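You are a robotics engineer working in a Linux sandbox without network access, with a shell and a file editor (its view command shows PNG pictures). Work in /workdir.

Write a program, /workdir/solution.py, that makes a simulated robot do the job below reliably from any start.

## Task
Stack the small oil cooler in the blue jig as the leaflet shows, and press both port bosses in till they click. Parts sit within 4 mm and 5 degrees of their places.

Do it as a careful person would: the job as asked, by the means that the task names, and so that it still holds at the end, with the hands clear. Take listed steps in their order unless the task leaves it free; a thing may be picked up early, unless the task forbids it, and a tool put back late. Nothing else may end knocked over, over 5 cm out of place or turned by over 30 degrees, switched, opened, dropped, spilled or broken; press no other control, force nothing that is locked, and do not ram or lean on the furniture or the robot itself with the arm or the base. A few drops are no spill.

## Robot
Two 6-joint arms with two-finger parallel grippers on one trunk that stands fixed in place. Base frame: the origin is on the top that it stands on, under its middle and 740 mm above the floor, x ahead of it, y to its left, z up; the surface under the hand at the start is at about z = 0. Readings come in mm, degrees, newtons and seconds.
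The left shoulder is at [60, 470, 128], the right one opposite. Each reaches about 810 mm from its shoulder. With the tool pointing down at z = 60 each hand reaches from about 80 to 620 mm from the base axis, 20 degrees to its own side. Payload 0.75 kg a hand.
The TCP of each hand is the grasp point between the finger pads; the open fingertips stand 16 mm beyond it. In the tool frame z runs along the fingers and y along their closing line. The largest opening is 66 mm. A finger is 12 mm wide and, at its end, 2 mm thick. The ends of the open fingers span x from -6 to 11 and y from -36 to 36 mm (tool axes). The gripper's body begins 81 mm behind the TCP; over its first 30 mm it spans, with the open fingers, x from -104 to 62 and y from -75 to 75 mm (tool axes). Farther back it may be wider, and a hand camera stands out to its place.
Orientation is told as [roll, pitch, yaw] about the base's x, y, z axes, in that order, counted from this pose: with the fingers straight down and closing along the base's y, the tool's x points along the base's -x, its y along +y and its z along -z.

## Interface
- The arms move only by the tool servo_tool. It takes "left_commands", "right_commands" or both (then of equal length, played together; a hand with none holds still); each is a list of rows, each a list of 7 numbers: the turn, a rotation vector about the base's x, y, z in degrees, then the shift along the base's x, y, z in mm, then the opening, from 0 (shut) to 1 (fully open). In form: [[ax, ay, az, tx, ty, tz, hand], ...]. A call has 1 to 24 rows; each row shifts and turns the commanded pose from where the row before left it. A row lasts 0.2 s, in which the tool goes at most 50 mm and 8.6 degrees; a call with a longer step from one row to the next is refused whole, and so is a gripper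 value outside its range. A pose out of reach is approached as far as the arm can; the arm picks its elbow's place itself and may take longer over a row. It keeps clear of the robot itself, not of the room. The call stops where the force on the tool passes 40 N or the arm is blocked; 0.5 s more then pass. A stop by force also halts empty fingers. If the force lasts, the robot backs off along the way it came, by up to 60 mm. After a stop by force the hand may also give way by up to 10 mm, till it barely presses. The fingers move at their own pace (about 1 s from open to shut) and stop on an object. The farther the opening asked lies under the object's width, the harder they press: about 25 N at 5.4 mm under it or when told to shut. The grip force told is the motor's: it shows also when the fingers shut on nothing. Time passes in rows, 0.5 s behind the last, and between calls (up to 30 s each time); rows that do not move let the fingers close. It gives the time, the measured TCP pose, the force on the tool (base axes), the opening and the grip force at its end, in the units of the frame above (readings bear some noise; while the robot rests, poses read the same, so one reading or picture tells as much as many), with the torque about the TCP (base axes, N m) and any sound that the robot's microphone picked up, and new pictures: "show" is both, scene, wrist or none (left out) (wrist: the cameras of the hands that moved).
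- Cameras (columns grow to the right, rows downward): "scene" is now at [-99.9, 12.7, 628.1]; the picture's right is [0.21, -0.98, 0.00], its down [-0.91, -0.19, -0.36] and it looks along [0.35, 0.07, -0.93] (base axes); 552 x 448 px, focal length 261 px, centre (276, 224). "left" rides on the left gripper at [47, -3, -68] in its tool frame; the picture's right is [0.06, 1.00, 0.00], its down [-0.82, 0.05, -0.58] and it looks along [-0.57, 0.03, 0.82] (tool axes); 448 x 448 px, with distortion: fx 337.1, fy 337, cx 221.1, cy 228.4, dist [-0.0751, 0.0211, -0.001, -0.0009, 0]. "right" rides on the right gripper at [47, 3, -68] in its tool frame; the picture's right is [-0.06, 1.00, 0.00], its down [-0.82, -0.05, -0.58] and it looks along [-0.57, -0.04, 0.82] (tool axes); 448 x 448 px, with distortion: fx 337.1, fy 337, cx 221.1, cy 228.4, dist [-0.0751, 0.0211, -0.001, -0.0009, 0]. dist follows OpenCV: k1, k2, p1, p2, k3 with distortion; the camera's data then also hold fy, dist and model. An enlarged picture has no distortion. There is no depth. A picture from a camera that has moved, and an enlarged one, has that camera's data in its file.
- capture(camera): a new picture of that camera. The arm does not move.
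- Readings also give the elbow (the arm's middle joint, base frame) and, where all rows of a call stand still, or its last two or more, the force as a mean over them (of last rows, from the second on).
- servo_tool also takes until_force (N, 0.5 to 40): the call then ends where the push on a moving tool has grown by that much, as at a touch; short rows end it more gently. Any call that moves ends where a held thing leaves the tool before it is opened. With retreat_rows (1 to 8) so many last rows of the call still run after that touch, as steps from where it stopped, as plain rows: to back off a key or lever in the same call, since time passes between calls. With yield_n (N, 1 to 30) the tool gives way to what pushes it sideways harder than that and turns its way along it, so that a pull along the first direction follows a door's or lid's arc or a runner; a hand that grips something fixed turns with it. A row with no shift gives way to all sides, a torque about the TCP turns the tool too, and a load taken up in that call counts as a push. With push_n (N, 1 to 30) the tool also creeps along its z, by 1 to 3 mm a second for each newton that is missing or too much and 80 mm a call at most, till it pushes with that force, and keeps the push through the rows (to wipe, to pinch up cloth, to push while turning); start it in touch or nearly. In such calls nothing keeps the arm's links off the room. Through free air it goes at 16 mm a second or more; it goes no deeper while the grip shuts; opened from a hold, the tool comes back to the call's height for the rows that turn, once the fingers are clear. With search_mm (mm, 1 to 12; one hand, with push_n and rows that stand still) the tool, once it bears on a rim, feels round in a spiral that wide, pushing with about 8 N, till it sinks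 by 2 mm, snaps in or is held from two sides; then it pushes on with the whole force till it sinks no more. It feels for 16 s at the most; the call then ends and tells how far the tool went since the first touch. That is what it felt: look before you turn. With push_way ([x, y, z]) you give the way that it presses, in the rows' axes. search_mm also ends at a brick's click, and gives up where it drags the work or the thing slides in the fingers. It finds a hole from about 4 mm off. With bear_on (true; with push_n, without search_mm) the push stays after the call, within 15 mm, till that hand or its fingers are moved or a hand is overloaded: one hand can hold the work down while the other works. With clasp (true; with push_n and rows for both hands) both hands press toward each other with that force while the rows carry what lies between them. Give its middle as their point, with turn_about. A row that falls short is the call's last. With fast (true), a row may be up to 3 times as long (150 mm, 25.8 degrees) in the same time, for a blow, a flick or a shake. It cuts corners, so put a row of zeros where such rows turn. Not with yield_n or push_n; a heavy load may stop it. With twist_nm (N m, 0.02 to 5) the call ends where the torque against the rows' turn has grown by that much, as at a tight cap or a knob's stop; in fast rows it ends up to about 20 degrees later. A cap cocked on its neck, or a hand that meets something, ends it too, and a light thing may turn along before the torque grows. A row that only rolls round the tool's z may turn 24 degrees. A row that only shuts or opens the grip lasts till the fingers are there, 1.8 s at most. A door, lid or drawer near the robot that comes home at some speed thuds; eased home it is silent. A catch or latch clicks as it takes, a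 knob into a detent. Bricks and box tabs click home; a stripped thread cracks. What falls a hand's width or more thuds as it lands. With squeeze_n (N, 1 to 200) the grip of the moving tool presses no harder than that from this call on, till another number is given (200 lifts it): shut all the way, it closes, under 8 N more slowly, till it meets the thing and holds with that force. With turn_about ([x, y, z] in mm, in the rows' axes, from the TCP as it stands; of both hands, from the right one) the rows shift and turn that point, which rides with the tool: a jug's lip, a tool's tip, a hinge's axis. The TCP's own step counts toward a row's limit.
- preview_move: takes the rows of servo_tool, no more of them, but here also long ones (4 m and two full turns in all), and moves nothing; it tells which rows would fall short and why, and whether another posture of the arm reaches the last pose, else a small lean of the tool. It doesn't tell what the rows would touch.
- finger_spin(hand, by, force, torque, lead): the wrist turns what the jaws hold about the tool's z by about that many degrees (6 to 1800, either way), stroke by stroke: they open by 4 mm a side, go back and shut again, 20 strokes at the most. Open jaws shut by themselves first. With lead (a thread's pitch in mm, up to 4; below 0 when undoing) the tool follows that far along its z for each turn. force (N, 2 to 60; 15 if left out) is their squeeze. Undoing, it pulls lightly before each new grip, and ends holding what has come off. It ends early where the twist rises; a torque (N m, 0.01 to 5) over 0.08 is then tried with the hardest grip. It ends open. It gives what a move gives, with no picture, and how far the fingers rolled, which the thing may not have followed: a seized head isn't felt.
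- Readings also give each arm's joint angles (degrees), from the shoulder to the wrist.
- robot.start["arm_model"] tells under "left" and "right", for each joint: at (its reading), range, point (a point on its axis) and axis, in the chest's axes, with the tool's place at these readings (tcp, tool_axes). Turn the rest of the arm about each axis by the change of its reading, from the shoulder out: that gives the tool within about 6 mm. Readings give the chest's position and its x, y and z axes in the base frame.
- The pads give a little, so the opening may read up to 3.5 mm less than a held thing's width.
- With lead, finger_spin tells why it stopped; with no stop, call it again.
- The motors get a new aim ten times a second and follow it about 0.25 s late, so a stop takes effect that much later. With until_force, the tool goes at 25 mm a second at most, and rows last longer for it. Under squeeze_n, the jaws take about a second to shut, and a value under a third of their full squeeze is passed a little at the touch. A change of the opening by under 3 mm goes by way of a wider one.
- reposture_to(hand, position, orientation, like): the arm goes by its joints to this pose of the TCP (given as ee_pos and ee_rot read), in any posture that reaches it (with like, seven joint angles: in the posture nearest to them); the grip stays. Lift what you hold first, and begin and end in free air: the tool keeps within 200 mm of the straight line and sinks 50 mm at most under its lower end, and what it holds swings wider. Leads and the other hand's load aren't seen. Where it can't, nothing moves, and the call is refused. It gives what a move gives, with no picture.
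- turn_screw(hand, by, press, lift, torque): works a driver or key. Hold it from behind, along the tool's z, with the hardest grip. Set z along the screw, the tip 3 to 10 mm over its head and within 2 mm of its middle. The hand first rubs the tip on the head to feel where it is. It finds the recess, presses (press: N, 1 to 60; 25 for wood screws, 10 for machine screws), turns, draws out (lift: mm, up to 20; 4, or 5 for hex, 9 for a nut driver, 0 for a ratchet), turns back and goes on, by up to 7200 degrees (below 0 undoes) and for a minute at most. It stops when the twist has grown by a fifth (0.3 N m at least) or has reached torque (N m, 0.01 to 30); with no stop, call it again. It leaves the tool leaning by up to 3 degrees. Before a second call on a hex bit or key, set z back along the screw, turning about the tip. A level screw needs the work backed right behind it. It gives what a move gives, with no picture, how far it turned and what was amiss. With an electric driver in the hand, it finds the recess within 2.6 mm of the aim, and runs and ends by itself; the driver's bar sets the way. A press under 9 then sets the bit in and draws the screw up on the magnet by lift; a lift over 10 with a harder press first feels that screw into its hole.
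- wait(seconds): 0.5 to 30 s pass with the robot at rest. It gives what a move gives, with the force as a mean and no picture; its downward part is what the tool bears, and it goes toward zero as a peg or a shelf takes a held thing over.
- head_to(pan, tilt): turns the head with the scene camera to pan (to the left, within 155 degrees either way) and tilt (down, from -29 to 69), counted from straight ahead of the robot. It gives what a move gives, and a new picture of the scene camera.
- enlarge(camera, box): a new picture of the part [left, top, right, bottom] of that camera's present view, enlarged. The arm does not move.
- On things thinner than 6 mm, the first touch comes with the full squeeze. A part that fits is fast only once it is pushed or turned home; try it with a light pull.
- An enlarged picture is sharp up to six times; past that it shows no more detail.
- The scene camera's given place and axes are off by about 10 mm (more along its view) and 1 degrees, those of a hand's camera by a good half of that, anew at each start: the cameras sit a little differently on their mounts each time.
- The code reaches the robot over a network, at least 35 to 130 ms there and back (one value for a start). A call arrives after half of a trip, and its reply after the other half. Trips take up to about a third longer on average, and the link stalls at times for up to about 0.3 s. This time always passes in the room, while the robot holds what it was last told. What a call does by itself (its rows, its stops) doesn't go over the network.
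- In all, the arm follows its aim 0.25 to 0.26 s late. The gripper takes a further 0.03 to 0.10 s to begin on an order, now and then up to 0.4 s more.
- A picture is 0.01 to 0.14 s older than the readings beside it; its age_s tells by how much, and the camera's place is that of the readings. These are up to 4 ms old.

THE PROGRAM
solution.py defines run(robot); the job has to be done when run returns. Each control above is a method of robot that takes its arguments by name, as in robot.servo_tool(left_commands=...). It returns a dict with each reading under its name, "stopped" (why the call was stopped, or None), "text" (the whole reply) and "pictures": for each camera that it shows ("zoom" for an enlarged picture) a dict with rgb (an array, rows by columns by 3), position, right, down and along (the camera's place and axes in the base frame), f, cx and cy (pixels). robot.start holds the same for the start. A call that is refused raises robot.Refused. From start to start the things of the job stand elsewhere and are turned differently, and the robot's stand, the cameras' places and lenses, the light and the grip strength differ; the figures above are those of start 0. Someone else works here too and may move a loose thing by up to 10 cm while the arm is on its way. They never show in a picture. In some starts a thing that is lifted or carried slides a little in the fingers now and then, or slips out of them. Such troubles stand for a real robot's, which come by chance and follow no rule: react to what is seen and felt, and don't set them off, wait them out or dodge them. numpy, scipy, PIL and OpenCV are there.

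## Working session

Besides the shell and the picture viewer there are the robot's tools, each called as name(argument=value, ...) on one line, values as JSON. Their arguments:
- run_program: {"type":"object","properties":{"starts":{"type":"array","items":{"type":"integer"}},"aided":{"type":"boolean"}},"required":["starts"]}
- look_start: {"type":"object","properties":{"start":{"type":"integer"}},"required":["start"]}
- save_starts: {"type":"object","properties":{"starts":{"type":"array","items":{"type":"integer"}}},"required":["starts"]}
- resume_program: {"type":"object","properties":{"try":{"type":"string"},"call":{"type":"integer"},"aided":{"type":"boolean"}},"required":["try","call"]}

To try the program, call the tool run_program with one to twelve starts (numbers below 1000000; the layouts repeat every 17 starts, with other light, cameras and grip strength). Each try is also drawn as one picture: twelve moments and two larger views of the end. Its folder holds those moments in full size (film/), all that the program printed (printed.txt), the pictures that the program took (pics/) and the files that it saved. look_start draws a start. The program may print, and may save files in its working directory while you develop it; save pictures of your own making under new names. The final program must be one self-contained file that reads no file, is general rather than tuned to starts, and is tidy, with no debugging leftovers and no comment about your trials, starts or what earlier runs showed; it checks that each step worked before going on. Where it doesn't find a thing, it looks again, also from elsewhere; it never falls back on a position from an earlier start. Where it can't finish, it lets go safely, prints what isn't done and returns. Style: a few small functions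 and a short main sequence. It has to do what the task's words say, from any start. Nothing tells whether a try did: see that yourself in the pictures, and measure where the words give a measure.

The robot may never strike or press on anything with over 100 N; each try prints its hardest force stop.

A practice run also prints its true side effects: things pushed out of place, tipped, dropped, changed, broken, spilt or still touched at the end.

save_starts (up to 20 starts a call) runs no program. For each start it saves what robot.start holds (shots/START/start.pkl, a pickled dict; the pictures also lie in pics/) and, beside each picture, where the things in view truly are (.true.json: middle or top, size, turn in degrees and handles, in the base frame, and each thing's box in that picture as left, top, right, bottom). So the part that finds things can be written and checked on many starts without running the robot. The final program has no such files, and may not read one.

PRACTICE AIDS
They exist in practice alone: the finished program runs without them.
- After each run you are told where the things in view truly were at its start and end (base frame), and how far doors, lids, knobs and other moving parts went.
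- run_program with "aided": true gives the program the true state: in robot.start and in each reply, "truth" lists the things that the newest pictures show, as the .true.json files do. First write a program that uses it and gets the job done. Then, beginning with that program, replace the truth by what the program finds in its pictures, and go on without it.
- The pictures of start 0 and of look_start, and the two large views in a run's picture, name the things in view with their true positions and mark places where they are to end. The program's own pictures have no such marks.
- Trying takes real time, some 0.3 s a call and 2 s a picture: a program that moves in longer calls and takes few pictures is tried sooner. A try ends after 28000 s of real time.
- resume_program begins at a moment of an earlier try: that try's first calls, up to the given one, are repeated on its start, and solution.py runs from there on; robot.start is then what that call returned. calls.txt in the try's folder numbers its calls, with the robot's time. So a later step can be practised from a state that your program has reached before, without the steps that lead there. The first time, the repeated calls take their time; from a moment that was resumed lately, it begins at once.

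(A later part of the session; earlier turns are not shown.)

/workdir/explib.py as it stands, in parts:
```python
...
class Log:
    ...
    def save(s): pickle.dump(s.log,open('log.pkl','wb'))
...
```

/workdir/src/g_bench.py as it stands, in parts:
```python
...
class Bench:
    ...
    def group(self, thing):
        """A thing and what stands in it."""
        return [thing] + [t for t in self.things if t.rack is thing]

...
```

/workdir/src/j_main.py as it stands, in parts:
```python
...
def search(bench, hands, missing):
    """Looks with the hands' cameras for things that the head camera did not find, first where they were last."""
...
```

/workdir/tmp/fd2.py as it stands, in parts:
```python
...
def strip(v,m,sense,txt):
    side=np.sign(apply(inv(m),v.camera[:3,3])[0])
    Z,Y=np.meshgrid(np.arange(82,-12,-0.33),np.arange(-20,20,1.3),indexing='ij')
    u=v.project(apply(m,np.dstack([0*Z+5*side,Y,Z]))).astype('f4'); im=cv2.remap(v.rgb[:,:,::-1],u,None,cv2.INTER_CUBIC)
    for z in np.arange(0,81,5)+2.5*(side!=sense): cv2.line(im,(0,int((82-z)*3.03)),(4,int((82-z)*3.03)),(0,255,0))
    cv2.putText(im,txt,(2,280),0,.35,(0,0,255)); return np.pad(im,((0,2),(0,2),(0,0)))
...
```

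```bash
cd /workdir && cat src/h_plan.py; grep -v scan runs/047_start126/log.txt | tail -70 | cut -c1-220
```

```text
# ---------------------------------------------------------------- choosing grasps and routes

# Where the pads may take each part, (along its length, height); the first is the best.
GRIPS = {TANK: [(0, 17), (-22, 17), (22, 17)], HEADER: [(0, 9), (-22, 9), (22, 9)], COVER: [(0, 18), (-18, 18), (18, 18)],
         BOSS: [(0, 17)], TUBE: [(0, 76), (0, 91), (0, 106)], PLATE: [(0, 76), (0, 91), (0, 106)], FIN: [(0, 73)],
         TURNED_FIN: [(0, 73)]}
PITCHES, LEANS = (0, 10, 20, 30, 40, -10, -20), (0, -5, 5)
TIPPED_PITCHES = -115, -90, -70, -55, -40, -35, -20, 20, 35, 45, 50, 55, 70, 90, 115
MARGINS = (14, 0), (7, 60), (2, 120)       # room to the edge of the arm's reach, and what it costs to have no more
UPPER_ARM = 300.0

# A part, the hand and the grasp for it, the hand's pitch and its lean as it grips, the part's turn in its seat,
# and a height from which it can come down there.
Way = namedtuple("Way", "thing hand grasp pitch lean turn height")
# One way to hold a part at a place: the part's turn, the hand's lean, and the postures above the place and at it.
Station = namedtuple("Station", "cost turn lean high low")


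def clearance(points, obstacles):
    planes = np.array(obstacles)
    return (planes[..., :3] @ points.T + planes[..., 3:]).max(1).min()


def leeway(hand, joints):
    """Degrees to the nearest joint limit; a stretched elbow, a straight wrist and the wall count as limits."""
    heading, lean = np.sign(hand.axes[0, 2]) * joints[0], joints[1]
    top = apply(pose(*hand.points[1], rz=heading) @ pose(ry=lean), [(0, 0, UPPER_ARM)])
    return min((joints - hand.limits[0]).min(), (hand.limits[1] - joints).min(), joints[2] - 32, joints[4] - 15,
               (clearance(top, hand.wall.solids()) - 22) / 4)


def posture(hand, tool):
    """The joint angles for a pose, or None where it is not well in reach."""
    try:
        joints = hand.joints_for(tool)
    except Trouble:
        return None
    return joints if leeway(hand, joints) > 6 else None


def sweep(stops, step):
    """Postures at even steps from the first of some through the others."""
    return [q for a, b in zip(stops, stops[1:])
            for q in np.linspace(a, b, int(abs((b - a) / (1, 1, 1.3, 1.8, 1.8, 1.8)).max() / step) + 2)[1:]]


def robot_allows(hand, aims):
    """Asks the robot whether it would go through these read poses without meeting itself."""
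    rows = [hand.row(offset(a, b)) for a, b in zip([hand.aim] + aims, aims)]
    return "would fall short" not in hand.robot.preview_move(**{hand.side + "_commands": rows})["text"]


def back_off(hand):
    """Steps up and away from the edge of what the robot allows."""
    for shift in sorted(cloud(range(-30, 31, 15), range(-30, 31, 15), [25]), key=np.linalg.norm):
        aim = pose(*shift) @ hand.aim
        if robot_allows(hand, [aim] + [pose(*around) @ aim for around in cloud(*[(-11, 11)] * 3)]):
            hand.play([aim])
            return


def above(hand, joints):
    """A posture higher up, and farther from the shoulder if it has to be; as a list of one or none."""
    tool = hand.tool_at(joints)
    outward = unit((tool[:3, 3] - hand.points[0]) * (1, 1, 0))
    found = [posture(hand, pose(*shift * outward[:2], 80) @ tool) for shift in (0, 40, 80, -40)]
    return [q for q in found if q is not None][:1]


def folded(joints):
    """The posture, on the same heading, in which the arm swings over the work and past the trunk."""
    return np.array([joints[0], -11, 93, 0, 96, joints[5]])


def routes(bench, hand, start, goal):
    """Ways from one posture to another, those first that keep arm, hand and load clear of everything."""
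    middles = [], [folded(start)], [folded(goal)], [folded((start + goal) / 2)], [folded(start), folded(goal)]
    vias = [sum(parts, []) for parts in itertools.product(([], above(hand, start)), middles, ([], above(hand, goal)))]
    points, obstacles = hand.outside(), ROBOT + bench.solids()

    def cost(stops):
        track = sweep(stops, 3)
        room = np.array([min(clearance(apply(hand.tool_at(q), points), obstacles), 3 * leeway(hand, q)) for q in track])
        return 0.15 * len(track) + 2 * (14 - room.min()).clip(0) + 0.1 * (30 - room).clip(0).sum()

    return sorted([[start, *via, goal] for via in vias], key=cost)


def travel(bench, hand, tool):
    """Takes the hand through free air to a pose."""
    hand.parked = False
    for stops in routes(bench, hand, hand.joints, hand.joints_for(tool)):
        track = sweep(stops, 4.0)
        if robot_allows(hand, [hand.forward(q)[0] for q in track[::-1][::len(track) // 20 + 1][::-1]]):
            return hand.follow([hand.joints + 0.4 * (track[0] - hand.joints)] + track)
    raise Trouble(f"the {hand.side} arm has no way there")


def opening_for(shape):
    return min(FULL_GAP, shape.size[1] + 18)


def lift_for(thing):
    """How far a part is lifted before it is carried off."""
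    return 139.0 if isinstance(thing.shape, (Strip, Fin)) else 65.0


def blindness(hand, shape, place, grasp, edges, solids):
    """From 0 to 1, how little of some edges the hand's camera sees past a part that it holds at a place."""
    own = [s @ inv(place @ grasp) for s in finger_solids(shape.size[1])] + [s @ inv(place) for s in shape.solids]
    return max(0, 1 - len(hand.lens_at(place @ grasp).sight(edges, own + solids)[0]) / 100)


def stations(hand, shape, place, grasp, rise, obstacles, leans=(0,), slant=False):
    """The stations for a part in a grasp at a place, the best first."""
    found, fingers = [], finger_points(opening_for(shape))
    for turn, lean in itertools.product(range(0, 360, shape.symmetry), leans):
        tool = place @ pose(rz=turn) @ grasp @ leaning(lean)
        body = min(clearance(apply(tool, BODY), obstacles), clearance(apply(tool, BODY), ROBOT) + 7,
                   apply(tool, BODY)[:, 2].min() - 8)
        tips = clearance(apply(tool, fingers), ROBOT + obstacles)
        low = posture(hand, tool) if body > 7 and tips > 2 and apply(tool, fingers)[:, 2].min() > 0 else None
        high = posture(hand, backed(tool, rise, slant)) if low is not None else None
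        if high is not None:
            tight = max(0, 20 - min(leeway(hand, low), leeway(hand, high))) + max(0, low[2] - 145)
            cost = max(0, 25 - body) + 2 * max(0, 12 - tips) + tight + abs(low[5]) / 30 + 3 * abs(lean)
            found.append(Station(cost, turn, lean, high, low))
    return sorted(found)


def leaning(angle):
    """A sideways lean of the tool about its pads; a part that is gripped so straightens up between them."""
    return pose(*PAD, rx=angle) @ pose(*-PAD)


def reachable(hand, high, low, margin):
    """Whether the robot would take the hand to a station, with some margin to all sides."""
    shifts = margin * np.array([(1, 0), (0, 1), (-1, 0), (0, -1)])
    around = [posture(hand, pose(*shift, -margin / 3) @ hand.tool_at(low)) for shift in shifts]
    if any(q is None for q in around):
        return False
    aims = [hand.forward(q)[0] for q in sweep([hand.joints, folded(hand.joints), folded(high), high], 30)[-16:]]
    return robot_allows(hand, aims + [pose(*shift) @ aims[-1] for shift in shifts] + [hand.forward(q)[0] for q in around])


def choose(bench, hands, things, seat, entry):
    """Picks one of some like parts, and the hand and the grasp by which it gets to a seat; None if there is no way.

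    A seat with no entry is a spot on the table, for which awkward grasps will do as well.
    """
    shape, near = things[0].shape, [t for t in bench.group(bench.jig) if t not in things]
    height = max([t.pose[2, 3] + t.shape.size[2] for t in near] + [seat[2, 3]]) + 18
    grips, pitches, leans = GRIPS[shape], PITCHES, LEANS
    if not entry:
        grips = grips + [(x, grips[0][1]) for x in (-42, 42, -62, 62) if shape is not BOSS]
        height, pitches, leans = seat[2, 3] + lift_for(things[0]), pitches + (50, -30), leans + (-12, 12)
        pitches = TIPPED_PITCHES if is_tipped(things[0].pose) else pitches
    elif shape is BOSS:
        pitches = [pitch for pitch in pitches if pitch > -20]       # held so, it would tip as it is pressed
    flip = pose(*RING, ry=180) @ pose(*-RING) if things[0].pose[2, 2] < -0.9 else HERE
    marks, solids, ways = moved(bench.jig.pose, bench.outline(bench.jig).edges), bench.solids(*things), []
    for hand, pitch, (rank, (x, z)) in itertools.product(hands, pitches, enumerate(grips)):
        grasp = flip @ pose(x, 0, z, ry=-pitch) @ DOWN @ pose(*-PAD)
        hand.work_at(bench.jig)
        ends = stations(hand, shape, seat, grasp, height - seat[2, 3], solids)
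        if entry:
            ends = sorted(end._replace(cost=end.cost + 45 * blindness(
                hand, shape, seat @ pose(z=entry + 4, rz=end.turn), grasp, marks, solids)) for end in ends)
        for thing in things if ends else []:
            hand.work_at(thing.rack or thing)
            starts = stations(hand, shape, thing.pose, grasp, lift_for(thing), bench.solids(thing), leans, not thing.rack)
            failures = sum((way.hand is hand) * (0.5 + (way.pitch == pitch)) for way in thing.tried)
            cost = abs(pitch - 4) * 0.6 + 4 * rank + 5 * hand.parked + 5 * failures ** 2
            ways += [(cost + a.cost + b.cost + risk, margin, a, b, Way(thing, hand, grasp, pitch, a.lean, b.turn, height))
                     for a in starts[:8] for b in ends[:4] for margin, risk in MARGINS]
    verdicts = {}
    for _, margin, start, end, way in sorted(ways, key=lambda way: way[0]):
        for station in end, start:
            if (id(station), margin) not in verdicts:
                verdicts[id(station), margin] = reachable(way.hand, station.high, station.low, margin)
            if not verdicts[id(station), margin]:
                break
        else:
            way.thing.local = way.thing.local @ pose(rz=start.turn)
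            return way
    return None
576 checkpoint 15
578 == fin strip 2 right 0.0 [ 0.  0. 73.] 0 180 152.0
582   fit188 fit_group 0.86 [ 0.2  0.1  0.2 -0.1 -0.   0. ] [0.4 0.3 1.  0.4 0.3 0.3]
585 gripped t 823.4 gap 34.7 F [0.5, 0.2, 2.0] fix [-4.1 -2.9 -1.5] [ 0.3 -1.1  3. ] 
586 lifted t 826.3 gap 34.7 F [-1.2, -0.6, -3.0] fix [-4.1 -2.9 -1.5] [ 0.3 -1.1  3. ] 
587   fit189 see_held 0.88 [-0.1 -0.4 -0.6 -0.1 -0.4  0. ] [0.4 0.2 0.9 0.4 0.9 0.8]
589 over t 830.7 gap 34.7 F [-0.5, -4.0, -2.6] err [-0.6  1.  -1.6  0.1  0.3 -0.2] fix [-3.1  4.3  0.3] [-0.2  0.   3.1] 
590   fit190 see_held 0.86 [-0.1 -0.   0.  -0.1  0.   0. ] [0.3 0.2 0.6 0.3 0.7 0.5]
593   fit191 see_held 0.87 [-0.1  0.   0.1 -0.1  0.   0. ] [0.3 0.2 0.7 0.4 0.7 0.5]
593   fit192 fit_group 0.68 [-0.6  0.5  2.1 -0.2  0.9 -0.4] [0.4 0.5 0.7 0.2 0.3 0.3]
593 first t 832.7 gap 34.7 F [0.3, 0.4, -1.3] err [ 1.8 -1.6 -1.9  0.2 -1.   0.2] fix [-1.5  0.6 -1.7] [ 0.3 -0.8  2.7] 
596   fit193 see_held 0.89 [-0.  -0.  -0.1 -0.  -0.   0. ] [0.3 0.2 0.6 0.3 0.6 0.5]
596   fit194 fit_group 0.68 [ 0.6  0.2 -0.5 -0.1 -0.  -0.1] [0.3 0.4 0.5 0.2 0.2 0.2]
596 hover t 835.8 gap 34.7 F [-1.4, -6.7, -2.5] err [-1.3 -0.6  0.1 -0.  -0.   0.4] fix [-0.8  0.  -1.2] [ 0.4 -0.7  2.6] 
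599   fit195 see_held 0.88 [-0. -0.  0.  0.  0.  0.] [0.3 0.2 0.6 0.3 0.6 0.5]
599   fit196 fit_group 0.69 [ 0.   0.   0.2  0.  -0.1 -0. ] [0.3 0.4 0.5 0.2 0.2 0.2]
599 hover t 837.4 gap 34.7 F [0.1, -1.4, -0.9] err [-0.4 -0.   0.3 -0.  -0.1 -0. ] fix [-0.9  0.7 -1.4] [ 0.3 -0.6  2.6] 
600 lowered 80 t 840.0 gap 34.7 F [0.0, -0.5, 5.1] err [ 2.1  0.2 92.9 -0.3 -1.9  0.1] fix [-0.9  0.7 -1.4] [ 0.3 -0.6  2.6] 
603   fit197 see_held 0.88 [0. 0. 0. 0. 0. 0.] [0.3 0.2 0.6 0.3 0.6 0.5]
603   fit198 fit_group 0.69 [-0.6  0.5 -0.6 -0.1 -0.1 -0.1] [0.4 0.5 0.6 0.2 0.3 0.3]
603 first t 841.7 gap 34.7 F [-1.2, -3.0, -1.1] err [ 0.2 -0.8  0.9  0.1  0.3  0.1] fix [-0.   1.9 -0.9] [ 0.4 -0.5  2.5] 
606   fit199 see_held 0.88 [-0. -0.  0.  0. -0.  0.] [0.3 0.2 0.7 0.3 0.6 0.5]
606   fit200 fit_group 0.68 [ 0.4 -0.4  0.5  0.   0.   0.1] [0.3 0.4 0.5 0.2 0.2 0.2]
606 hover t 844.6 gap 34.7 F [0.1, 0.8, -1.4] err [ 0.3  0.9 -0.3 -0.1 -0.2 -0.1] fix [-0.7  1.3 -1.3] [ 0.3 -0.5  2.6] 
607 lowered 80 t 847.2 gap 34.7 F [1.1, 3.8, 0.6] err [ 0.4 -0.5 81.2 -0.1 -0.2  0.4] fix [-0.7  1.3 -1.3] [ 0.3 -0.5  2.6] 
608 lowered 20 t 850.2 gap 34.7 F [-1.8, -4.3, -1.7] err [-1.1 -0.4 20.2  0.  -0.1  0.3] fix [-0.7  1.3 -1.3] [ 0.3 -0.5  2.6] 
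609 lowered -2 t 852.4 gap 34.7 F [0.3, 1.2, 3.1] err [ 0.1 -0.5 -0.7  0.  -0.2  0.3] fix [-0.7  1.3 -1.3] [ 0.3 -0.5  2.6] 
609 eased t 852.4 gap 34.7 F [0.3, 1.2, 3.1] err [ 0.1 -0.5 -0.7  0.  -0.2  0.3] fix [-0.7  1.3 -1.3] [ 0.3 -0.5  2.6] 
614   fit201 shows 0.89 [-0.7  0.7 -0.  -0.1 -0.3  0.7] [0.6 0.9 0.5 0.5 0.6 0.7]
614 fin strip 2 placed 1 [-0.7  0.7 -0.  -0.1 -0.3  0.7]
614 checkpoint 16
616 == header plate right 10.0 [0. 0. 9.] 0 180 152.0
621   fit202 visit 0.88 [ 0.6  0.8 -1.2  0.  -1.   0. ] 
625   fit203 fit_group 0.75 [ 0.1  1.5  0.3 -0.   0.1 -0. ] [0.3 0.2 0.6 0.8 0.4 0.3]
628 gripped t 879.7 gap 53.7 F [0.8, 0.1, -0.2] fix [-3.7 -3.7  0.6] [ 0.5 -1.4  2.6] 
629 !! stopped in row 9 (right hand): the held thing left the tool; the commanded pose is now the measured one
629 !! trouble the right arm did not get there: stopped in row 9 (right hand): the held thing left the tool; the commanded pose is now the measured one
638 stances [83. 60. 46. 52.]
639 stances [86. 75. 41. 49.]
639 recovered [array([ 152.9, -258.5,   83.3]), array([  31.6, -164.7,  122.4]), array([324.2, 142. ,  -0. ]), array([ 130.1, -124.5,    0.1])]
641 == header plate right 0.0 [-22.   0.   9.] 0 180 152.0
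646   fit204 visit 0.88 [ 0.6  1.  -2.   0.2 -1.   0.1] 
650   fit205 fit_group 0.77 [ 0.4  1.9  1.4 -0.2  0.2 -0.1] [0.3 0.2 0.5 0.8 0.4 0.3]
653 gripped t 920.7 gap 53.6 F [-0.1, 0.3, 0.0] fix [-3.5 -3.4  0.3] [ 0.5 -1.3  2.6] 
654 lifted t 923.2 gap 53.6 F [-0.4, 0.5, -2.8] fix [-3.5 -3.4  0.3] [ 0.5 -1.3  2.6] 
655   fit206 see_held 0.73 [-0.1  0.2  0.3 -0.   0.2 -0.2] [0.2 0.2 0.4 0.8 0.3 0.2]
657 !! stopped in row 13 (right hand): the held thing left the tool; the commanded pose is now the measured one
657 !! trouble the right arm did not get there: stopped in row 13 (right hand): the held thing left the tool; the commanded pose is now the measured one
665 stances [83. 60. 46. 52.]
666 stances [49. 56. 50. 37.]
666 recovered [array([ 141.3, -176.9,  116.5]), array([  31.6, -164.7,  122.4]), array([324.2, 142. ,  -0.1]), array([ 169.7, -215.7,  -64. ])]
668 == header plate left 20.0 [-22.   0.   9.] 0 0 152.0
673   fit207 visit 0.88 [-5.5 -2.8 12.1 -0.3  9.7  0.6] 
673 !! trouble the left arm does not reach
682 stances [82. 60. 46. 52.]
683 stances [43. 54. 50. 34.]
687 stances [51. 56. 65. 46.]
687 recovered [array([ 141.3, -176.9,  116.5]), array([  31.6, -164.7,  122.4]), array([324.2, 142. ,  -0. ]), array([ 147.5, -179.3,   89.5])]
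689 == header plate right 20.0 [0. 0. 9.] 0 180 152.0
694   fit208 visit 0.88 [-6.2 -2.4 11.  -0.6  9.1  0.7] 
698   fit209 fit_group 0.61 [-5.7  5.2  2.7  0.3  0.9  1.5] [0.4 0.2 0.5 0.8 0.5 0.4]
698 !! trouble the right hand does not see the header plate where it was
707 stances [82. 60. 45. 52.]
708 stances [41. 57. 50. 36.]
708 recovered [array([ 141.3, -176.9,  116.5]), array([  31.6, -164.7,  122.4]), array([324.2, 142. ,  -0.2]), array([ 169.8, -215.6,  -63.9])]
710 == header plate left 30.0 [0. 0. 9.] 0 0 152.0
715   fit210 visit 0.88 [-5.4 -2.8 12.3 -0.4  9.7  0.6] 
719   fit211 fit_group 0.68 [  5.7  -4.1 -11.6  -0.1   0.8  -2.4] [0.6 0.2 0.6 0.8 0.5 0.3]
719 !! trouble the left arm does not reach
726 cpu 137
```

```bash
cd /workdir && ls runs/047_start126 runs/047_start126/pics | tail -40; cat src/x_dbg.py res.sh src/x_res.py; cat src/d_arm.py
```

```text
719_zoom.json
719_zoom.png
726_left.json
726_left.png
732_scene.json
732_scene.png
733_zoom.json
733_zoom.png
734_zoom.json
734_zoom.png
735_zoom.json
735_zoom.png
736_zoom.json
736_zoom.png
740_right.json
740_right.png
747_right.json
747_right.png
751_right.json
751_right.png
757_scene.json
757_scene.png
758_zoom.json
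758_zoom.png
759_zoom.json
759_zoom.png
760_zoom.json
760_zoom.png
761_zoom.json
761_zoom.png
768_left.json
768_left.png
772_left.json
772_left.png
777_scene.json
777_scene.png
778_zoom.json
778_zoom.png
779_zoom.json
779_zoom.png

# ---- development only
import sys,os,pickle,time,traceback,io; sys.path.insert(0,'/workdir')
from explib import Log
np.set_printoptions(precision=1,suppress=True,linewidth=200)
_log=open('log.txt','w'); _n=[0]; _rb=[None]
def note(*a):
    print(len(_rb[0].log)-1 if _rb[0] else '',*a,file=_log,flush=True)
def dbg(hand,tag,want=None):
    r=hand.reply; s=hand.side
    note(tag,'t',r['time'],'gap',hand.gap,'F',r[s+'_wrist_force'],*(() if want is None else ('err',twist(inv(want)@hand.load))),'fix',hand.shift,hand.bias[3:],hand.sounds)
os.makedirs('fits',exist_ok=True); os.makedirs('state',exist_ok=True)
_refine,_locate,_scan,_fit=refine,locate,scan,fit; _depth=[0]
def _save(kind,edges,guess,m,share,views,solids,own,extra,sd=''):
    _n[0]+=1; v=views[0]; who=sys._getframe(2).f_code.co_name
    note(f'  fit{_n[0]:03d}',who,round(share,2),twist(inv(guess)@m),sd)
    pickle.dump(dict(kind=kind,who=who,edges=np.float32(edges),guess=guess,m=m,share=share,solids=np.float32(solids),own=own,extra=extra,png=cv2.imencode('.jpg',v.rgb,[cv2.IMWRITE_JPEG_QUALITY,98,cv2.IMWRITE_JPEG_SAMPLING_FACTOR,cv2.IMWRITE_JPEG_SAMPLING_FACTOR_444])[1],camera=v.camera,focal=v.focal,centre=v.centre,dist=v.dist),open(f'fits/{_n[0]:03d}.pkl','wb'))
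def refine(edges,guess,views,solids=(),own=(),*a,**k):
    r=_refine(edges,guess,views,solids,own,*a,**k)
    if not _depth[0] and sys._getframe(1).f_code.co_name not in('<listcomp>','<genexpr>','find_fingers','locate_boss'): _save('refine',edges,guess,r[0],r[1],views,solids,own,(a,k))
    return r
def fit(edges,guess,view,solids,own,spread):
    _depth[0]+=1; r=_fit(edges,guess,view,solids,own,spread); _depth[0]-=1
    if not _depth[0]: _save('fit',edges,guess,r[0],r[1],[view],solids,own,spread,np.sqrt(np.diag(r[2])))
    return r
def locate(shape,guess,views,span,turn,solids=(),*a,**k):
    _depth[0]+=1; r=_locate(shape,guess,views,span,turn,solids,*a,**k); _depth[0]-=1
    if not _depth[0]: _save('locate',shape.edges,guess,r[1],r[0],views,solids,shape.solids,(span,turn,a,k))
    return r
def scan(*a,**k):
    _depth[0]+=1; r=_scan(*a,**k); _depth[0]-=1; note('scan',a[0].size,[round(float(s),2) for s in np.sort([s for s,m in r])[::-1][:3]]); return r
def _named(): return {k:v for k,v in globals().items() if isinstance(v,Shape) or k in('Bench','Hand','Thing','View','Way')}
class _P(pickle.Pickler):
    def persistent_id(s,o):
        if o is _rb[0]: return 'robot'
        if isinstance(o,(Shape,type)):
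            for k,v in s.names.items():
                if v is o: return k
class _U(pickle.Unpickler):
    def persistent_load(s,k): return _rb[0] if k=='robot' else globals()[k]
def checkpoint(bench,hands,tag):
    bench.whole.lab=bench.whole.slopes=None
    p=_P(open(f'state/{tag}.pkl','wb')); p.names=_named(); p.dump((bench,hands)); note('checkpoint',tag)
def restore(run,tag): return _U(open(f'/workdir/runs/{run}/state/{tag}.pkl','rb')).load()
_run=run
def run(robot):
    _rb[0]=rb=Log(robot); rb.note=note; t=time.process_time()
    try: _run(rb)
    except Exception: note(traceback.format_exc()); print(traceback.format_exc()[-300:])
    note('cpu',round(time.process_time()-t)); rb.save()
#!/bin/bash
# res.sh run first last
cd /workdir; python3 build.py x_res x_dbg; echo "RUN,FIRST,LAST='$1',$2,$3" >> solution.py; grep "checkpoint $2\$" runs/$1/log.txt

def run(robot):
    bench, hands = restore(RUN, FIRST)
    for i, step in enumerate(steps(bench)):
        if i < FIRST: continue
        if i == LAST: break
        checkpoint(bench, hands, i)
        persist(bench, hands, fit_in, step)


# ---------------------------------------------------------------- an arm with soft, sticky joints

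JOINTS = [0, 1, 3, 4, 5, 6]
FULL_GAP = 66.0
DOWN = np.diag([-1.0, 1, -1, 1])
BAND = np.array([0.13, 1.05, 0.35, 0.14, 0.22, 0.17])       # degrees that friction holds each joint back
SCATTER = np.array([0.04, 0.1, 0.1, 0.07, 0.1, 0.1])        # degrees by which a small step of each joint may miss


class Trouble(Exception):
    """A step that did not work out."""


def between(a, b, share):
    """The pose part of the way from a to b, on a straight line."""
    step = share * offset(a, b)
    m = pose(0, 0, 0, *step[3:]) @ a
    m[:3, 3] = a[:3, 3] + step[:3]
    return m


def offset(a, b):
    """The shift and the turn, in the base's axes, that take pose a to pose b."""
    return np.r_[b[:3, 3] - a[:3, 3], twist(b @ inv(a))[3:]]


class Arm:
    """Moves the true tool, which lies off the read one by a shift and by a bias of the wrist's joints."""

    def __init__(self, robot, side):
        self.robot, self.side = robot, side
        model = robot.start["arm_model"][side]
        chest = frame(robot.start["chest position"], *robot.start["chest axes"])
        self.zero, self.limits = np.array(model["at"])[JOINTS], np.array(model["range"])[JOINTS].T
        self.points = apply(chest, model["point"])[JOINTS]
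        self.axes = unit(np.array(model["axis"])[JOINTS] @ chest[:3, :3].T)
        self.home = chest @ frame(model["tcp"], *model["tool_axes"])
        self.shift, self.bias, self.opening, self.sounds = np.zeros(3), np.zeros(6), FULL_GAP, ""
        self.friction = np.c_[np.zeros(6), BAND]
        self.doubt = np.array([np.diag([0.3, 0.12 * band]) ** 2 for band in BAND])
        self.note(robot.start)
        self.aim = self.forward(self.joints)[0]

    def forward(self, joints):
        """The read pose of the tool, and its shift and turn per degree of each joint."""
        m, axes, points = np.eye(4), [], []
        for axis, point, angle in zip(self.axes, self.points, joints - self.zero):
            axes.append(m[:3, :3] @ axis)
            points.append(apply(m, point))
            turn = pose(0, 0, 0, *(angle * axis))
            turn[:3, 3] = point - turn[:3, :3] @ point
            m = m @ turn
        m = m @ self.home
        return m, np.vstack([np.cross(axes, m[:3, 3] - points).T * DEG, np.transpose(axes)])

    def inverse(self, target, joints):
        for _ in range(20):
            m, jacobian = self.forward(joints)
            step = np.linalg.solve(jacobian, offset(m, target))
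            joints = joints + step * min(1, 25 / max(abs(step).max(), 1e-9))
            if abs(step).max() < 0.02:
                return joints
        raise Trouble(f"the {self.side} arm does not reach")

    def tool_at(self, joints):
        return pose(*self.shift) @ self.forward(joints + self.bias)[0]

    def joints_for(self, target, near=None):
        """The read joint angles that put the true tool at a pose, with the elbow up."""
        if near is None:
            wrist = apply(target, (0, 0, -200)) - self.points[0]
            heading, sense = np.arctan2(wrist[1], wrist[0]) / DEG, np.sign(self.axes[0, 2])
            near = np.array([sense * heading, 0, 80, 0, 90, sense * (heading - yaw_of(target @ DOWN))])
            return (self.joints_for(target, near) + 180) % 360 - 180
        return self.inverse(pose(*-self.shift) @ target, near + self.bias) - self.bias

    @property
    def tool(self):
        return self.tool_at(self.joints)

    def correct(self, seen, truth):
        """Learns that something fixed to the hand, or seen by it, is at truth and not at seen."""
        wanted = truth @ inv(seen) @ self.tool
        for _ in range(3):
            m, jacobian = self.forward(self.joints + self.bias)
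            self.bias = self.bias + np.r_[0, 0, 0, np.linalg.solve(jacobian[3:, 3:], offset(m, wanted)[3:])]
        self.shift = self.shift + offset(self.tool, wanted)[:3]

    def note(self, reply):
        read = pose(*reply[self.side + "_ee_pos"])
        read[:3, :3] = Rotation.from_euler("xyz", reply[self.side + "_ee_rot"], degrees=True).as_matrix()
        self.reply, self.gap = reply, reply[self.side + "_finger_gap"]
        self.joints = self.inverse(read @ DOWN, np.array(reply[self.side + "_joint angles"])[JOINTS])

    def row(self, step):
        return [*map(float, np.roll(step, 3)), float(self.opening / FULL_GAP)]

    def play(self, aims, **options):
        """Sends the motors through these aims; tells whether they ran to the end."""
        rows = []
        for aim in aims:
            step = offset(self.aim, aim)
            parts = int(max(np.linalg.norm(step[:3]) / 49, np.linalg.norm(step[3:]) / 8.5)) + 1
            rows += [self.row(step / parts)] * parts
            self.aim = aim
        for i in range(0, len(rows), 24):
            self.note(self.robot.servo_tool(**{self.side + "_commands": rows[i:i + 24]}, **options))
            self.sounds += str(self.reply.get("heard", ""))
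            if self.reply["stopped"] or "out of reach" in self.reply["text"]:
                self.aim = self.forward(self.joints)[0]
                self.doubt[:, 0, 0] += 0.5
                return False
        return True

    def drive(self, track, free=True):
        """Runs through joint angles, each joint led by its friction, and takes most of the lead off at the end."""
        sag, band = self.friction.T
        before, aims, way, travel = self.joints, [], np.zeros(6), 0
        for joints in track:
            step = joints - before
            turned = np.where(abs(step) > 0.004, np.sign(step), way)
            if not aims and turned[:3].any():
                aims.append(before + sag + band * turned)
            way, before, travel = turned, joints, travel + abs(step).max()
            aims.append(joints + sag + band * way)
        aims += [aims[-1], before + sag + 0.4 * band * way]
        if not self.play([self.forward(aim)[0] for aim in aims]):
            raise Trouble(f"the {self.side} arm did not get there: {self.reply['stopped'] or 'out of reach'}")
        if free:
            self.learn(before - self.joints, way, travel)

    def learn(self, lag, way, travel):
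        """Updates each moved joint's sag and friction from how far it fell short."""
        self.doubt[:, 0, 0] += (SCATTER * min(0.8 + 0.1 * travel, 4)) ** 2
        for j in np.flatnonzero(way):
            row = np.array([1, way[j]])
            gain = self.doubt[j] @ row / (row @ self.doubt[j] @ row + SCATTER[j] ** 2)
            self.friction[j] += gain * np.clip(lag[j], -1, 1)
            self.doubt[j] += np.diag([0, (0.01 * BAND[j]) ** 2]) - np.outer(gain, row @ self.doubt[j])

    def straight(self, target, speed, joints=None):
        """The joint angles, a row apart, along a straight line to a true pose; speed is in mm/s."""
        track = [self.joints if joints is None else joints]
        start = self.tool_at(track[0])
        step = offset(start, target)
        rows = int(5 * max(np.linalg.norm(step[:3]), 5 * np.linalg.norm(step[3:])) / speed) + 1
        for share in np.linspace(0, 1, rows + 1)[1:]:
            track.append(self.joints_for(between(start, target, share), track[-1]))
        return track[1:]

    def follow(self, track, free=True):
        """Drives along a track, easing into its end."""
        last = track[-1] - (track[-2] if len(track) > 1 else self.joints)
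        if abs(last).max() > 0.7:
            track = track[:-1] + [track[-1] - share * last for share in (0.35, 0.1, 0)]
        self.drive(track, free)

    def move(self, target, speed=120, free=True):
        self.follow(self.straight(target, speed), free)

    def approach(self, target, speed, free=True):
        """Moves toward a possible touch; close to its base, where the arm is stiff, it goes slower."""
        reach = np.linalg.norm((self.tool[:3, 3] - self.points[0])[:2])
        self.move(target, min(speed, reach ** 2 / 1300), free)

    def settle(self, target, point=(0, 0, 0), allowed=(0.6, 0.6, 1.5, 0.7, 0.7, 0.7), tries=6):
        """Nudges the fewest joints till a point of the tool is within the allowed shift and turn of its place."""
        for _ in range(tries):
            tool, jacobian = self.tool, self.forward(self.joints + self.bias)[1]
            error = offset(tool @ pose(*point), target @ pose(*point)) / allowed
            if abs(error).max() < 1:
                break
            jacobian[:3] += np.cross(jacobian[3:].T * DEG, tool[:3, :3] @ point).T
            jacobian /= np.array(allowed)[:, None]
            steps = [used * (np.linalg.pinv(jacobian * used) @ error) for used in itertools.product((0, 1), repeat=6)]
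            self.drive([self.joints + min(steps, key=lambda step: np.sum((error - jacobian @ step) ** 2)
                                          + np.sum((jacobian * SCATTER * (step != 0)) ** 2))])

    def grip(self, opening):
        self.opening = opening
        self.play([self.aim])
```

```bash
cd /workdir && python3 - <<'E'
from PIL import Image
import glob
d='runs/047_start126/pics/'
fs=['747_right.png','751_right.png','768_left.png','772_left.png']
ims=[Image.open(d+f).convert('RGB').resize((560,560)) for f in fs]
W=Image.new('RGB',(1120,1120))
for i,im in enumerate(ims): W.paste(im,((i%2)*560,(i//2)*560))
W.save('tmp/a.png')
E
ls runs/047_start126; tail -25 runs/047_start126/printed.txt | cut -c1-300
```

```text
calls.txt
film
film.png
fits
log.pkl
log.txt
pics
printed.txt
solution.py
state
Not finished: the left arm does not reach. Not in place: header plate, upper tank, boss 1, boss 2.
```

View /workdir/tmp/a.png

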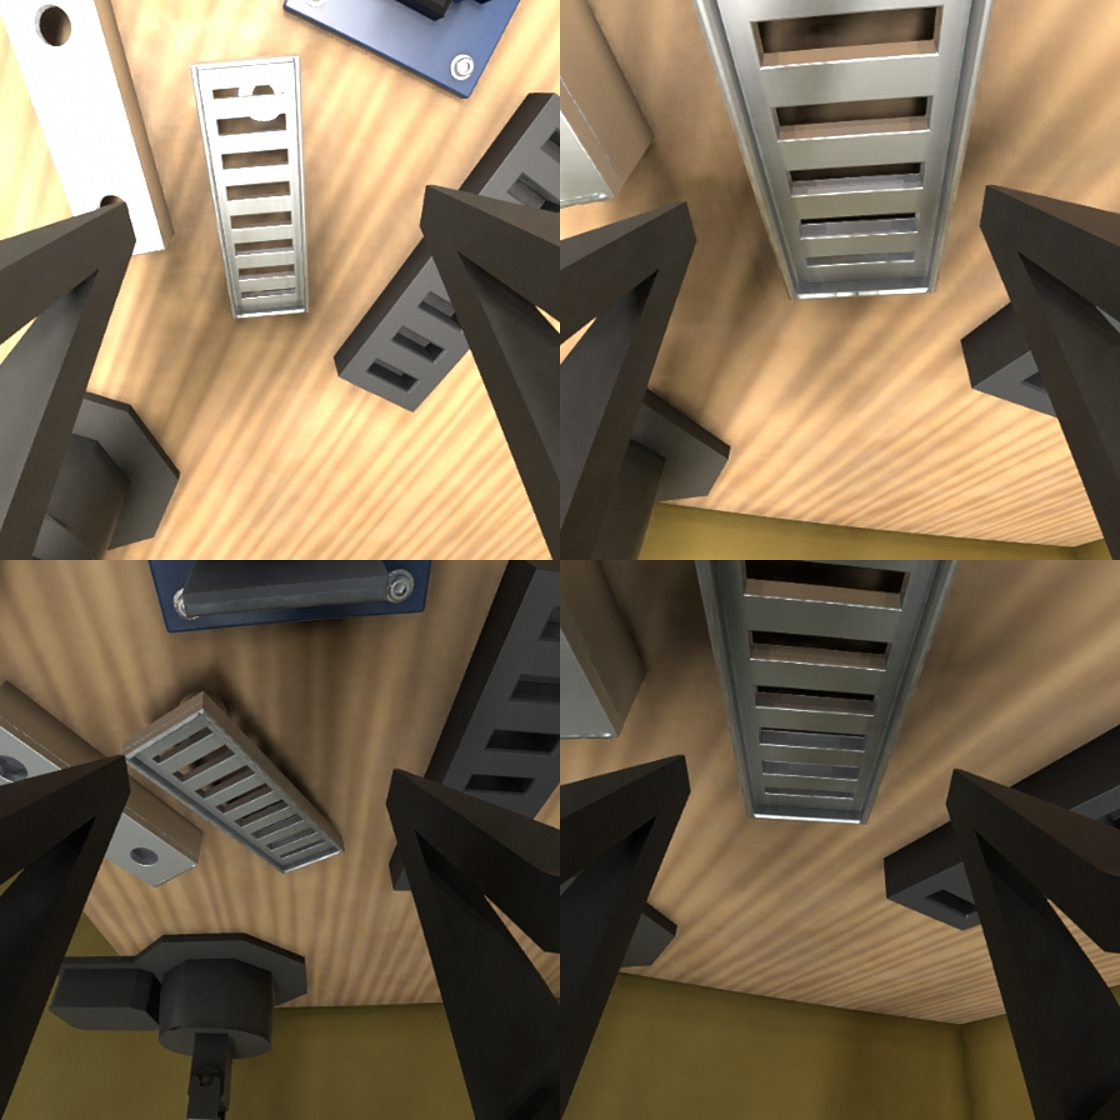

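```bash
cd /workdir && python3 - <<'E'
import glob,re,collections
rows=[]
n=0
for f in sorted(glob.glob('runs/0[3-4]*_start*/log.txt')):
    L=[l for l in open(f) if 'scan' not in l]
    if not any('checkpoint 0' in l for l in L): continue
    n+=1
    cur=None;last=None
    for l in L:
        if ' == ' in l: cur=l.strip()[:60]
        m=re.search(r' (gripped|lifted|over|first|hover|lowered) ',l)
        if m: last=m.group(1)
        if '!! trouble' in l and ('left the' in l):
            rows.append((f.split('/')[1],cur,last,any('ALL DONE' in x for x in L)))
print(n)
for r in rows: print(r)
E
```

```text
112
('030_start13', '107 == boss 2 left 10.0 [ 0.  0. 17.] 0 180 68.0', 'gripped', False)
('031_start0', '60 == upper tank right -0.0 [ 0.  0. 18.] 0 0 42.0', 'gripped', True)
('032_start13', '293 == aside left boss 1 -40.0 [ 0.  0. 17.] 0 [ 21.  329.1 ', 'gripped', True)
('033_start17', '704 == boss 1 left -10.0 [ 0.  0. 17.] 0 220 196.00073666124', 'lifted', False)
('036_start38', '623 == upper tank right 10.0 [-18.   0.  18.] 0 0 152.0', 'lifted', False)
('039_start53', '36 == lower tank left 0.0 [ 0.  0. 17.] 0 0 42.0', 'gripped', True)
('046_start114', '35 == lower tank left 0.0 [ 0.  0. 17.] 0 0 42.0', 'gripped', True)
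('047_start126', '616 == header plate right 10.0 [0. 0. 9.] 0 180 152.0', 'gripped', False)
('047_start126', '641 == header plate right 0.0 [-22.   0.   9.] 0 180 152.0', 'lifted', False)
```

```bash
cd /workdir && grep -H '!! trouble' runs/04[0-7]_*/log.txt | cut -c6-170 | grep -v "left the tool"; cat src/c_parts.py | sed -n 1,180p
```

```text
040_start59/log.txt:684 !! trouble the right hand gets no view of the boss 1
040_start59/log.txt:757 !! trouble the left hand does not see the boss 1 where it was
040_start59/log.txt:957 !! trouble the boss 1 does not go in
040_start59/log.txt:1005 !! trouble the left hand does not see the boss 1 where it was
040_start59/log.txt:1063 !! trouble the left hand does not see the boss 1 where it was
040_start59/log.txt:1116 !! trouble the left hand does not see the boss 1 where it was
040_start64/log.txt:639 !! trouble the right hand does not see the upper tank where it was
040_start67/log.txt:614 !! trouble the right hand gets no view of the boss 1
042_start84/log.txt:626 !! trouble the right hand gets no view of the boss 1
042_start90/log.txt:577 !! trouble the right hand does not see the header plate where it was
042_start92/log.txt:592 !! trouble the right hand does not see the header plate where it was
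042_start93/log.txt:644 !! trouble the right arm did not get there: stopped in row 5 (right hand): the force on the tool passed its limit at 43 N (the readings are f
042_start93/log.txt:690 !! trouble the fingers missed the fin strip 1
042_start93/log.txt:708 !! trouble the fingers missed the fin strip 1
042_start93/log.txt:727 !! trouble the fingers missed the fin strip 1
042_start93/log.txt:745 !! trouble the fingers missed the fin strip 1
044_start100/log.txt:45 !! trouble the left hand does not see the lower tank where it was
044_start101/log.txt:657 !! trouble the right hand gets no view of the boss 1
044_start105/log.txt:745 !! trouble the left hand does not see the boss 2 where it was
044_start98/log.txt:324 !! trouble the right hand does not see the tube rack where it was
044_start98/log.txt:341 !! trouble the right hand does not see the tube rack where it was
044_start98/log.txt:358 !! trouble the right hand does not see the tube rack where it was
044_start98/log.txt:379 !! trouble the right arm did not get there: stopped in row 4 (right hand): the force on the tool passed its limit at 42 N (the readings are f
044_start98/log.txt:406 !! trouble the right arm did not get there: stopped in row 4 (right hand): the force on the tool passed its limit at 45 N (the readings are f
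046_start108/log.txt:604 !! trouble the right hand does not see the upper tank where it was
046_start110/log.txt:649 !! trouble the right hand gets no view of the boss 2
046_start111/log.txt:621 !! trouble the right hand does not see the upper tank where it was
046_start113/log.txt:45 !! trouble the left hand does not see the lower tank where it was
046_start116/log.txt:409 !! trouble the side plate 1 is not in its place
046_start116/log.txt:415 !! trouble the side plate 1 has fallen
046_start116/log.txt:421 !! trouble the side plate 1 has fallen
046_start116/log.txt:427 !! trouble the side plate 1 has fallen
046_start116/log.txt:433 !! trouble the side plate 1 has fallen
047_start118/log.txt:692 !! trouble the right hand gets no view of the boss 1
047_start119/log.txt:604 !! trouble the right hand does not see the header plate where it was
047_start120/log.txt:668 !! trouble the left hand does not see the boss 1 where it was
047_start121/log.txt:708 !! trouble the upper tank rides on the header plate's rim
047_start122/log.txt:727 !! trouble the left hand does not see the boss 2 where it was
047_start126/log.txt:673 !! trouble the left arm does not reach
047_start126/log.txt:698 !! trouble the right hand does not see the header plate where it was
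047_start126/log.txt:719 !! trouble the left arm does not reach
047_start127/log.txt:75 !! trouble the left hand does not see the lower tank where it was
047_start127/log.txt:716 !! trouble the right hand gets no view of the boss 2


# ---------------------------------------------------------------- the parts (origin: middle of the underside, x along the row)

class Shape:
    """A part's length, width and height, its outline, the solids that hide things, and the turns to look for."""

    symmetry = 180      # the least turn about z after which it fits as before

    def __init__(self, size, edges, solids=None, turns=range(0, 180, 3)):
        self.size, self.edges, self.turns = np.array(size, float), np.vstack(edges), turns
        self.solids = solids or [block(HERE, size[0] - 0.4, size[1] - 0.4, 0.2, size[2] - 0.2)]
        self.twins = [self]
        self.corners = cloud((-0.5, -0.25, 0, 0.25, 0.5), (-0.5, 0, 0.5), (0, 0.5, 1)) * size

    def outline(self, eye):
        """The edges to look for from a point nearby, in the part's own axes."""
        return self.edges

    def sharpen(self, m, view):
        """Betters a fitted pose by what the outline does not tell."""
        return m

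    def belied(self, m, view, solids):
        """Whether what shows within the outline speaks against a fitted pose."""
        return False

    def shows(self, m, view, share):
        """Whether the part is there, given the share of its outline that was found."""
        return share > 0.38


class Fin(Shape):
    """A sheet in sixteen folds; it begins and ends on the side of x that sense names."""

    def __init__(self, sense):
        high, low = np.array([(5 * sense, 18, 80), (-5 * sense, 18, 78.1)])
        cap = [line(a, a * (1, -1, 1), step=2) for a in (high, low)] + [
            line(high * (1, s, 1), low * (1, s, 1), step=1) for s in (-1, 1)]
        super().__init__((10, 36, 80), cap, [block(HERE, 9.6, 35.4, 0.1, 77.9)])
        self.sense = sense

    def outline(self, eye):
        x = 5 * np.sign(eye[0])
        return np.vstack([self.edges] + [line((x, y, 3), (x, y, 77)) for y in (-17.85, 17.85)])

    def sharpen(self, m, view):
        """Swings the strip about its top till its crests lie on the lines in the picture, be they light or dark."""
        side = np.sign(apply(inv(m), view.camera[:3, 3])[0])
        crests = np.arange(5, 71, 5) + 2.5 * (side != self.sense)
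        points = cloud([5 * side], range(-12, 13, 4), (crests + [[0], [-2.5], [2.5]]).ravel())
        angles = np.arange(-4, 4, 0.05)
        swung = [m @ pose(5 * side, 0, 78, ry=angle) @ pose(-5 * side, 0, -78) for angle in angles]
        pixels = view.project(np.array([apply(n, points) for n in swung])).astype("f4")
        light = cv2.remap(view.lab[..., 0] + view.lab[..., 2], pixels, None, cv2.INTER_LINEAR)
        crest, below, above = light.reshape(len(angles), 7, 3, -1).mean(1).transpose(1, 0, 2)
        score = abs(np.tanh((crest - (below + above) / 2) / 20).mean(1))
        return swung[score.argmax()] if score.max() > 0.45 else m

    def shows(self, m, view, share):
        """The folds look mottled from the side, where an empty gap is smooth."""
        side = np.sign(apply(inv(m), view.camera[:3, 3])[1])
        pixels = view.project(apply(m, cloud((-2, 0, 2), [18 * side], np.arange(25, 72, 1.25)))).astype("f4")
        light = cv2.remap(view.lab[..., 0], pixels.reshape(3, -1, 2), None, cv2.INTER_LINEAR)
        return share > 0.82 or np.median(abs(light[:, 2:] - light[:, :-2])) > 5


class Strip(Shape):
    """A tall, thin part with rounded long edges and bevelled ends."""

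    def __init__(self, size, edges, radius, bevel):
        length, width, height = size
        super().__init__(size, edges, [block(HERE, length - 0.5, width - 2 * radius - 0.5, 2.5, height - 2.5),
                                       block(HERE, length - 2 * radius - 0.5, width - 0.5, 2.5, height - 2.5)])
        self.radius, self.bevel = radius, bevel

    def outline(self, eye):
        height, middles = self.size[2], np.r_[self.size[:2] / 2 - self.radius, 0]
        rim = np.vstack([rectangle(0, 0, 0, *self.size[:2], ANY, 2, self.radius), circle(0, 0, 0, self.radius, ANY, 16)[1::2]])
        rim[-8:, :3] += np.sign(rim[-8:, 6:9]) * middles
        facing = np.sum(rim[:, 6:9] * (eye - rim[:, :3]), 1)
        bottom, top, shoulder = rim.copy(), rim.copy(), np.array([0, 0, 2.3 * self.bevel])
        bottom[:, :3] += np.where(facing[:, None] < 0.43 * eye[2], shoulder, -self.bevel * rim[:, 6:9])
        top[:, :3] += (0, 0, height) - np.where(facing[:, None] > 0.43 * (height - eye[2]), shoulder, self.bevel * rim[:, 6:9])
        sides = [line(middle + self.radius * out + (0, 0, 3), middle + self.radius * out + (0, 0, height - 3), out)
                 for middle in cloud((-1, 1), (-1, 1), [0]) * middles
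                 for out in unit(np.cross(eye - middle, [(0, 0, 1), (0, 0, -1)])) if (out * middle >= 0).all()]
        return np.vstack([self.edges, bottom[facing > 0], top, *sides])

    def belied(self, m, view, solids):
        """Its face is plain, so no edge may run across that."""
        eye = view.camera[:3, 3]
        face = apply(m, cloud([np.sign(apply(inv(m), eye)[0]) * self.size[0] / 2], (-6, 0, 6), np.arange(5, 111, 0.5)))
        pixels = view.project(face).astype("f4").reshape(3, -1, 2)
        seen = view.inside(pixels) & ~hidden(face, eye, solids).reshape(3, -1)
        colours = cv2.remap(cv2.GaussianBlur(view.lab, (0, 0), 1), pixels, None, cv2.INTER_LINEAR)
        steps = np.linalg.norm(colours[:, 4:] - colours[:, :-4], axis=2) * seen[:, 4:] * seen[:, :-4]
        return np.median(steps.max(1)) > 15


class Boss(Shape):
    """A thick ring on a short spigot."""

    symmetry = 20

    def __init__(self):
        super().__init__((26.4, 26.4, 24), [circle(0, 0, 24, 12.8, GREY), circle(0, 0, 24, 6.2, DARK, 16)],
                         [block(pose(rz=turn), 23.5, 9.7, SPIGOT + 0.5, 23.4) for turn in range(0, 180, 45)]
                         + [block(pose(rz=turn), 14.8, 8.5, 0.5, SPIGOT + 1) for turn in range(0, 180, 60)], [0])

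    def outline(self, eye):
        shoulder, sides = circle(0, 0, SPIGOT + 0.4, 13.2), unit(np.cross(eye, [(0, 0, 1), (0, 0, -1)]))
        below = eye[2] < 0
        edges = [circle(0, 0, 24, 12.8, n=32), circle(0, 0, 0 if below else 24, 6.2),
                 shoulder[(shoulder[:, 6:9] @ eye > 13) | below]]
        edges += [line(13.2 * out + (0, 0, SPIGOT), 13.2 * out + (0, 0, 24), out) for out in sides]
        if eye[2] < 0.6 * np.hypot(*eye[:2]):
            spigot = circle(0, 0, 0.3, 8.9)
            edges += [line(9.2 * out, 9.2 * out + (0, 0, SPIGOT), out, step=1.5) for out in sides]
            edges += [spigot[(spigot[:, 6:9] @ eye > 0) | below]]
        return np.vstack(edges)


HERE = np.eye(4)
TUBE_SLOTS, PLATE_SLOTS = (-47.5, -28.5, -9.5, 9.5, 28.5, 47.5), (-64.5, 64.5)
FIN_GAPS, PORTS = (-57, -38, -19, 0, 19, 38, 57), (-48, 48)
RACK_TUBES, RACK_PLATES, RACK_FINS = (-75, -45, -15, 15, 45, 75), (-105, 105), (-90, -60, -30, 0, 30, 60, 90)
JIG_FLOOR, RACK_FLOOR, SLOT_DEPTH, HEADER_FLOOR, SPIGOT = 10.0, 6.0, 22.0, 8.0, 6.0
STOPS = [(s * 86.8, 0, 12.5, 40) for s in (-1, 1)] + [(s * 62.5, t * 33.6, 25, 12.5) for s in (-1, 1) for t in (-1, 1)]


def slots(z, tube, width):
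    return ([rectangle(x, 0, z, tube, width, DARK, 4) for x in TUBE_SLOTS]
            + [rectangle(x, 0, z, tube - 4, width, DARK, 4) for x in PLATE_SLOTS])


def crate(length, width, height, cue=ANY):
    return [rectangle(0, 0, height, length, width, cue, 4), rectangle(0, 0, 0, length, width, cue, 6),
            uprights(length, width, 0, height, cue, 6)]


JIG = Shape((240, 120, 24),
            [rectangle(0, 0, 9.5, 239.3, 119.3, GREY, 6), rectangle(0, 0, 1, 239.3, 119.3, DARK, 8),
             rectangle(0, -49, 10.1, 70.5, 12.3, YELLOW)]
            + [rectangle(x, y, z, a, b, DARK, 6) for x, y, a, b in STOPS for z in (10.1, 22.6)],
            [block(HERE, 238.6, 118.6, 1.3, 9)] + [block(pose(x, y), a - 0.3, b - 0.3, 10.2, 22.5) for x, y, a, b in STOPS],
            range(0, 360, 3))
TANK = Shape((160, 54, 30), [rectangle(0, 0, 30, 160, 54, GREY, 4), rectangle(0, 0, 0, 160, 54, ANY, 6),
                             *slots(30, 11.7, 39.5)])
HEADER = Shape((160, 54, 14), [rectangle(0, 0, 14, 160, 54, GREY, 4), rectangle(0, 0, 0, 160, 54, ANY, 6),
                               rectangle(0, 0, 8, 154, 48, LIGHT, 6), *slots(8, 9.4, 37.4)],
               [block(HERE, 159.6, 53.6, 0.2, 7.8)] + [block(pose(0, s * 25.7), 159, 2, 0, 13.7) for s in (-1, 1)]
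               + [block(pose(s * 78.7), 2, 53, 0, 13.7) for s in (-1, 1)])
COVER = Shape((153, 47, 32), [rectangle(0, 0, 31.7, 153, 47, GREY, 4), *crate(153, 47, 31.7)[1:],
                              *[circle(x, 0, 32, 9.6, ANY) for x in PORTS]])
SEATED_COVER = Shape(COVER.size, [line((-74, s * 23.5, 31.7), (74, s * 23.5, 31.7), step=4) for s in (-1, 1)]
                     + [circle(x, 0, 32, 9.6, DARK, 48) for x in PORTS])
BOSS = Boss()
# How a boss can rest, with its ring's middle over the origin: upright, on two rims, on its side, or upside down.
RING = np.array([0, 0, 15.0])
STANCES = UPRIGHT, ON_RIMS, ON_SIDE, UPSIDE_DOWN = [pose(z=z, ry=tilt) @ pose(*-RING)
                                                    for z, tilt in ((15, 0), (16.5, 47), (13.2, 90), (9, 180))]
TUBE = Strip((8, 36, 116), [rectangle(0, y, 116, 4, 6, DARK, 2.5, 0.8) for y in (-11, -3.65, 3.65, 11)], 3, 1)
PLATE = Strip((4, 36, 116), [rectangle(0, 0, 115.3, 4, 36, ANY, 3, 1)], 0.5, 1)
FIN, TURNED_FIN = Fin(1), Fin(-1)
FIN.twins = TURNED_FIN.twins = [FIN, TURNED_FIN]
TUBE_RACK = Shape((250, 70, 26.5), crate(250, 70, 26.5, DARK))
FIN_RACK = Shape((219.5, 69.5, 27), crate(219.5, 69.5, 27, DARK))
STACK = Shape((160, 54, 160), crate(160, 54, 160))
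WALL = Shape((2000, 100, 900), [line((-130, 50, 0), (230, 50, 0), (0, -1, 0), BROWN, 6)])      # its foot on the table
LEAN = pose(rx=-30)
LEAFLET = Shape((426, 160, 261), [moved(pose(y=-80) @ LEAN @ pose(z=151, rx=90), rectangle(0, 0, 0, 426, 302, LIGHT, 6))],
                [block(pose(y=-80) @ LEAN @ pose(y=20.5), 425, 40, 1, 301)], range(-130, -50, 2))


def joined(base, items):
    """A shape with further (shape, pose) standing in it."""
    size = np.r_[base.size[:2], max([base.size[2]] + [m[2, 3] + shape.size[2] for shape, m in items])]
    return Shape(size, [base.edges] + [moved(m, shape.edges) for shape, m in items],
                 base.solids + [s @ inv(m) for shape, m in items for s in shape.solids], base.turns)
```

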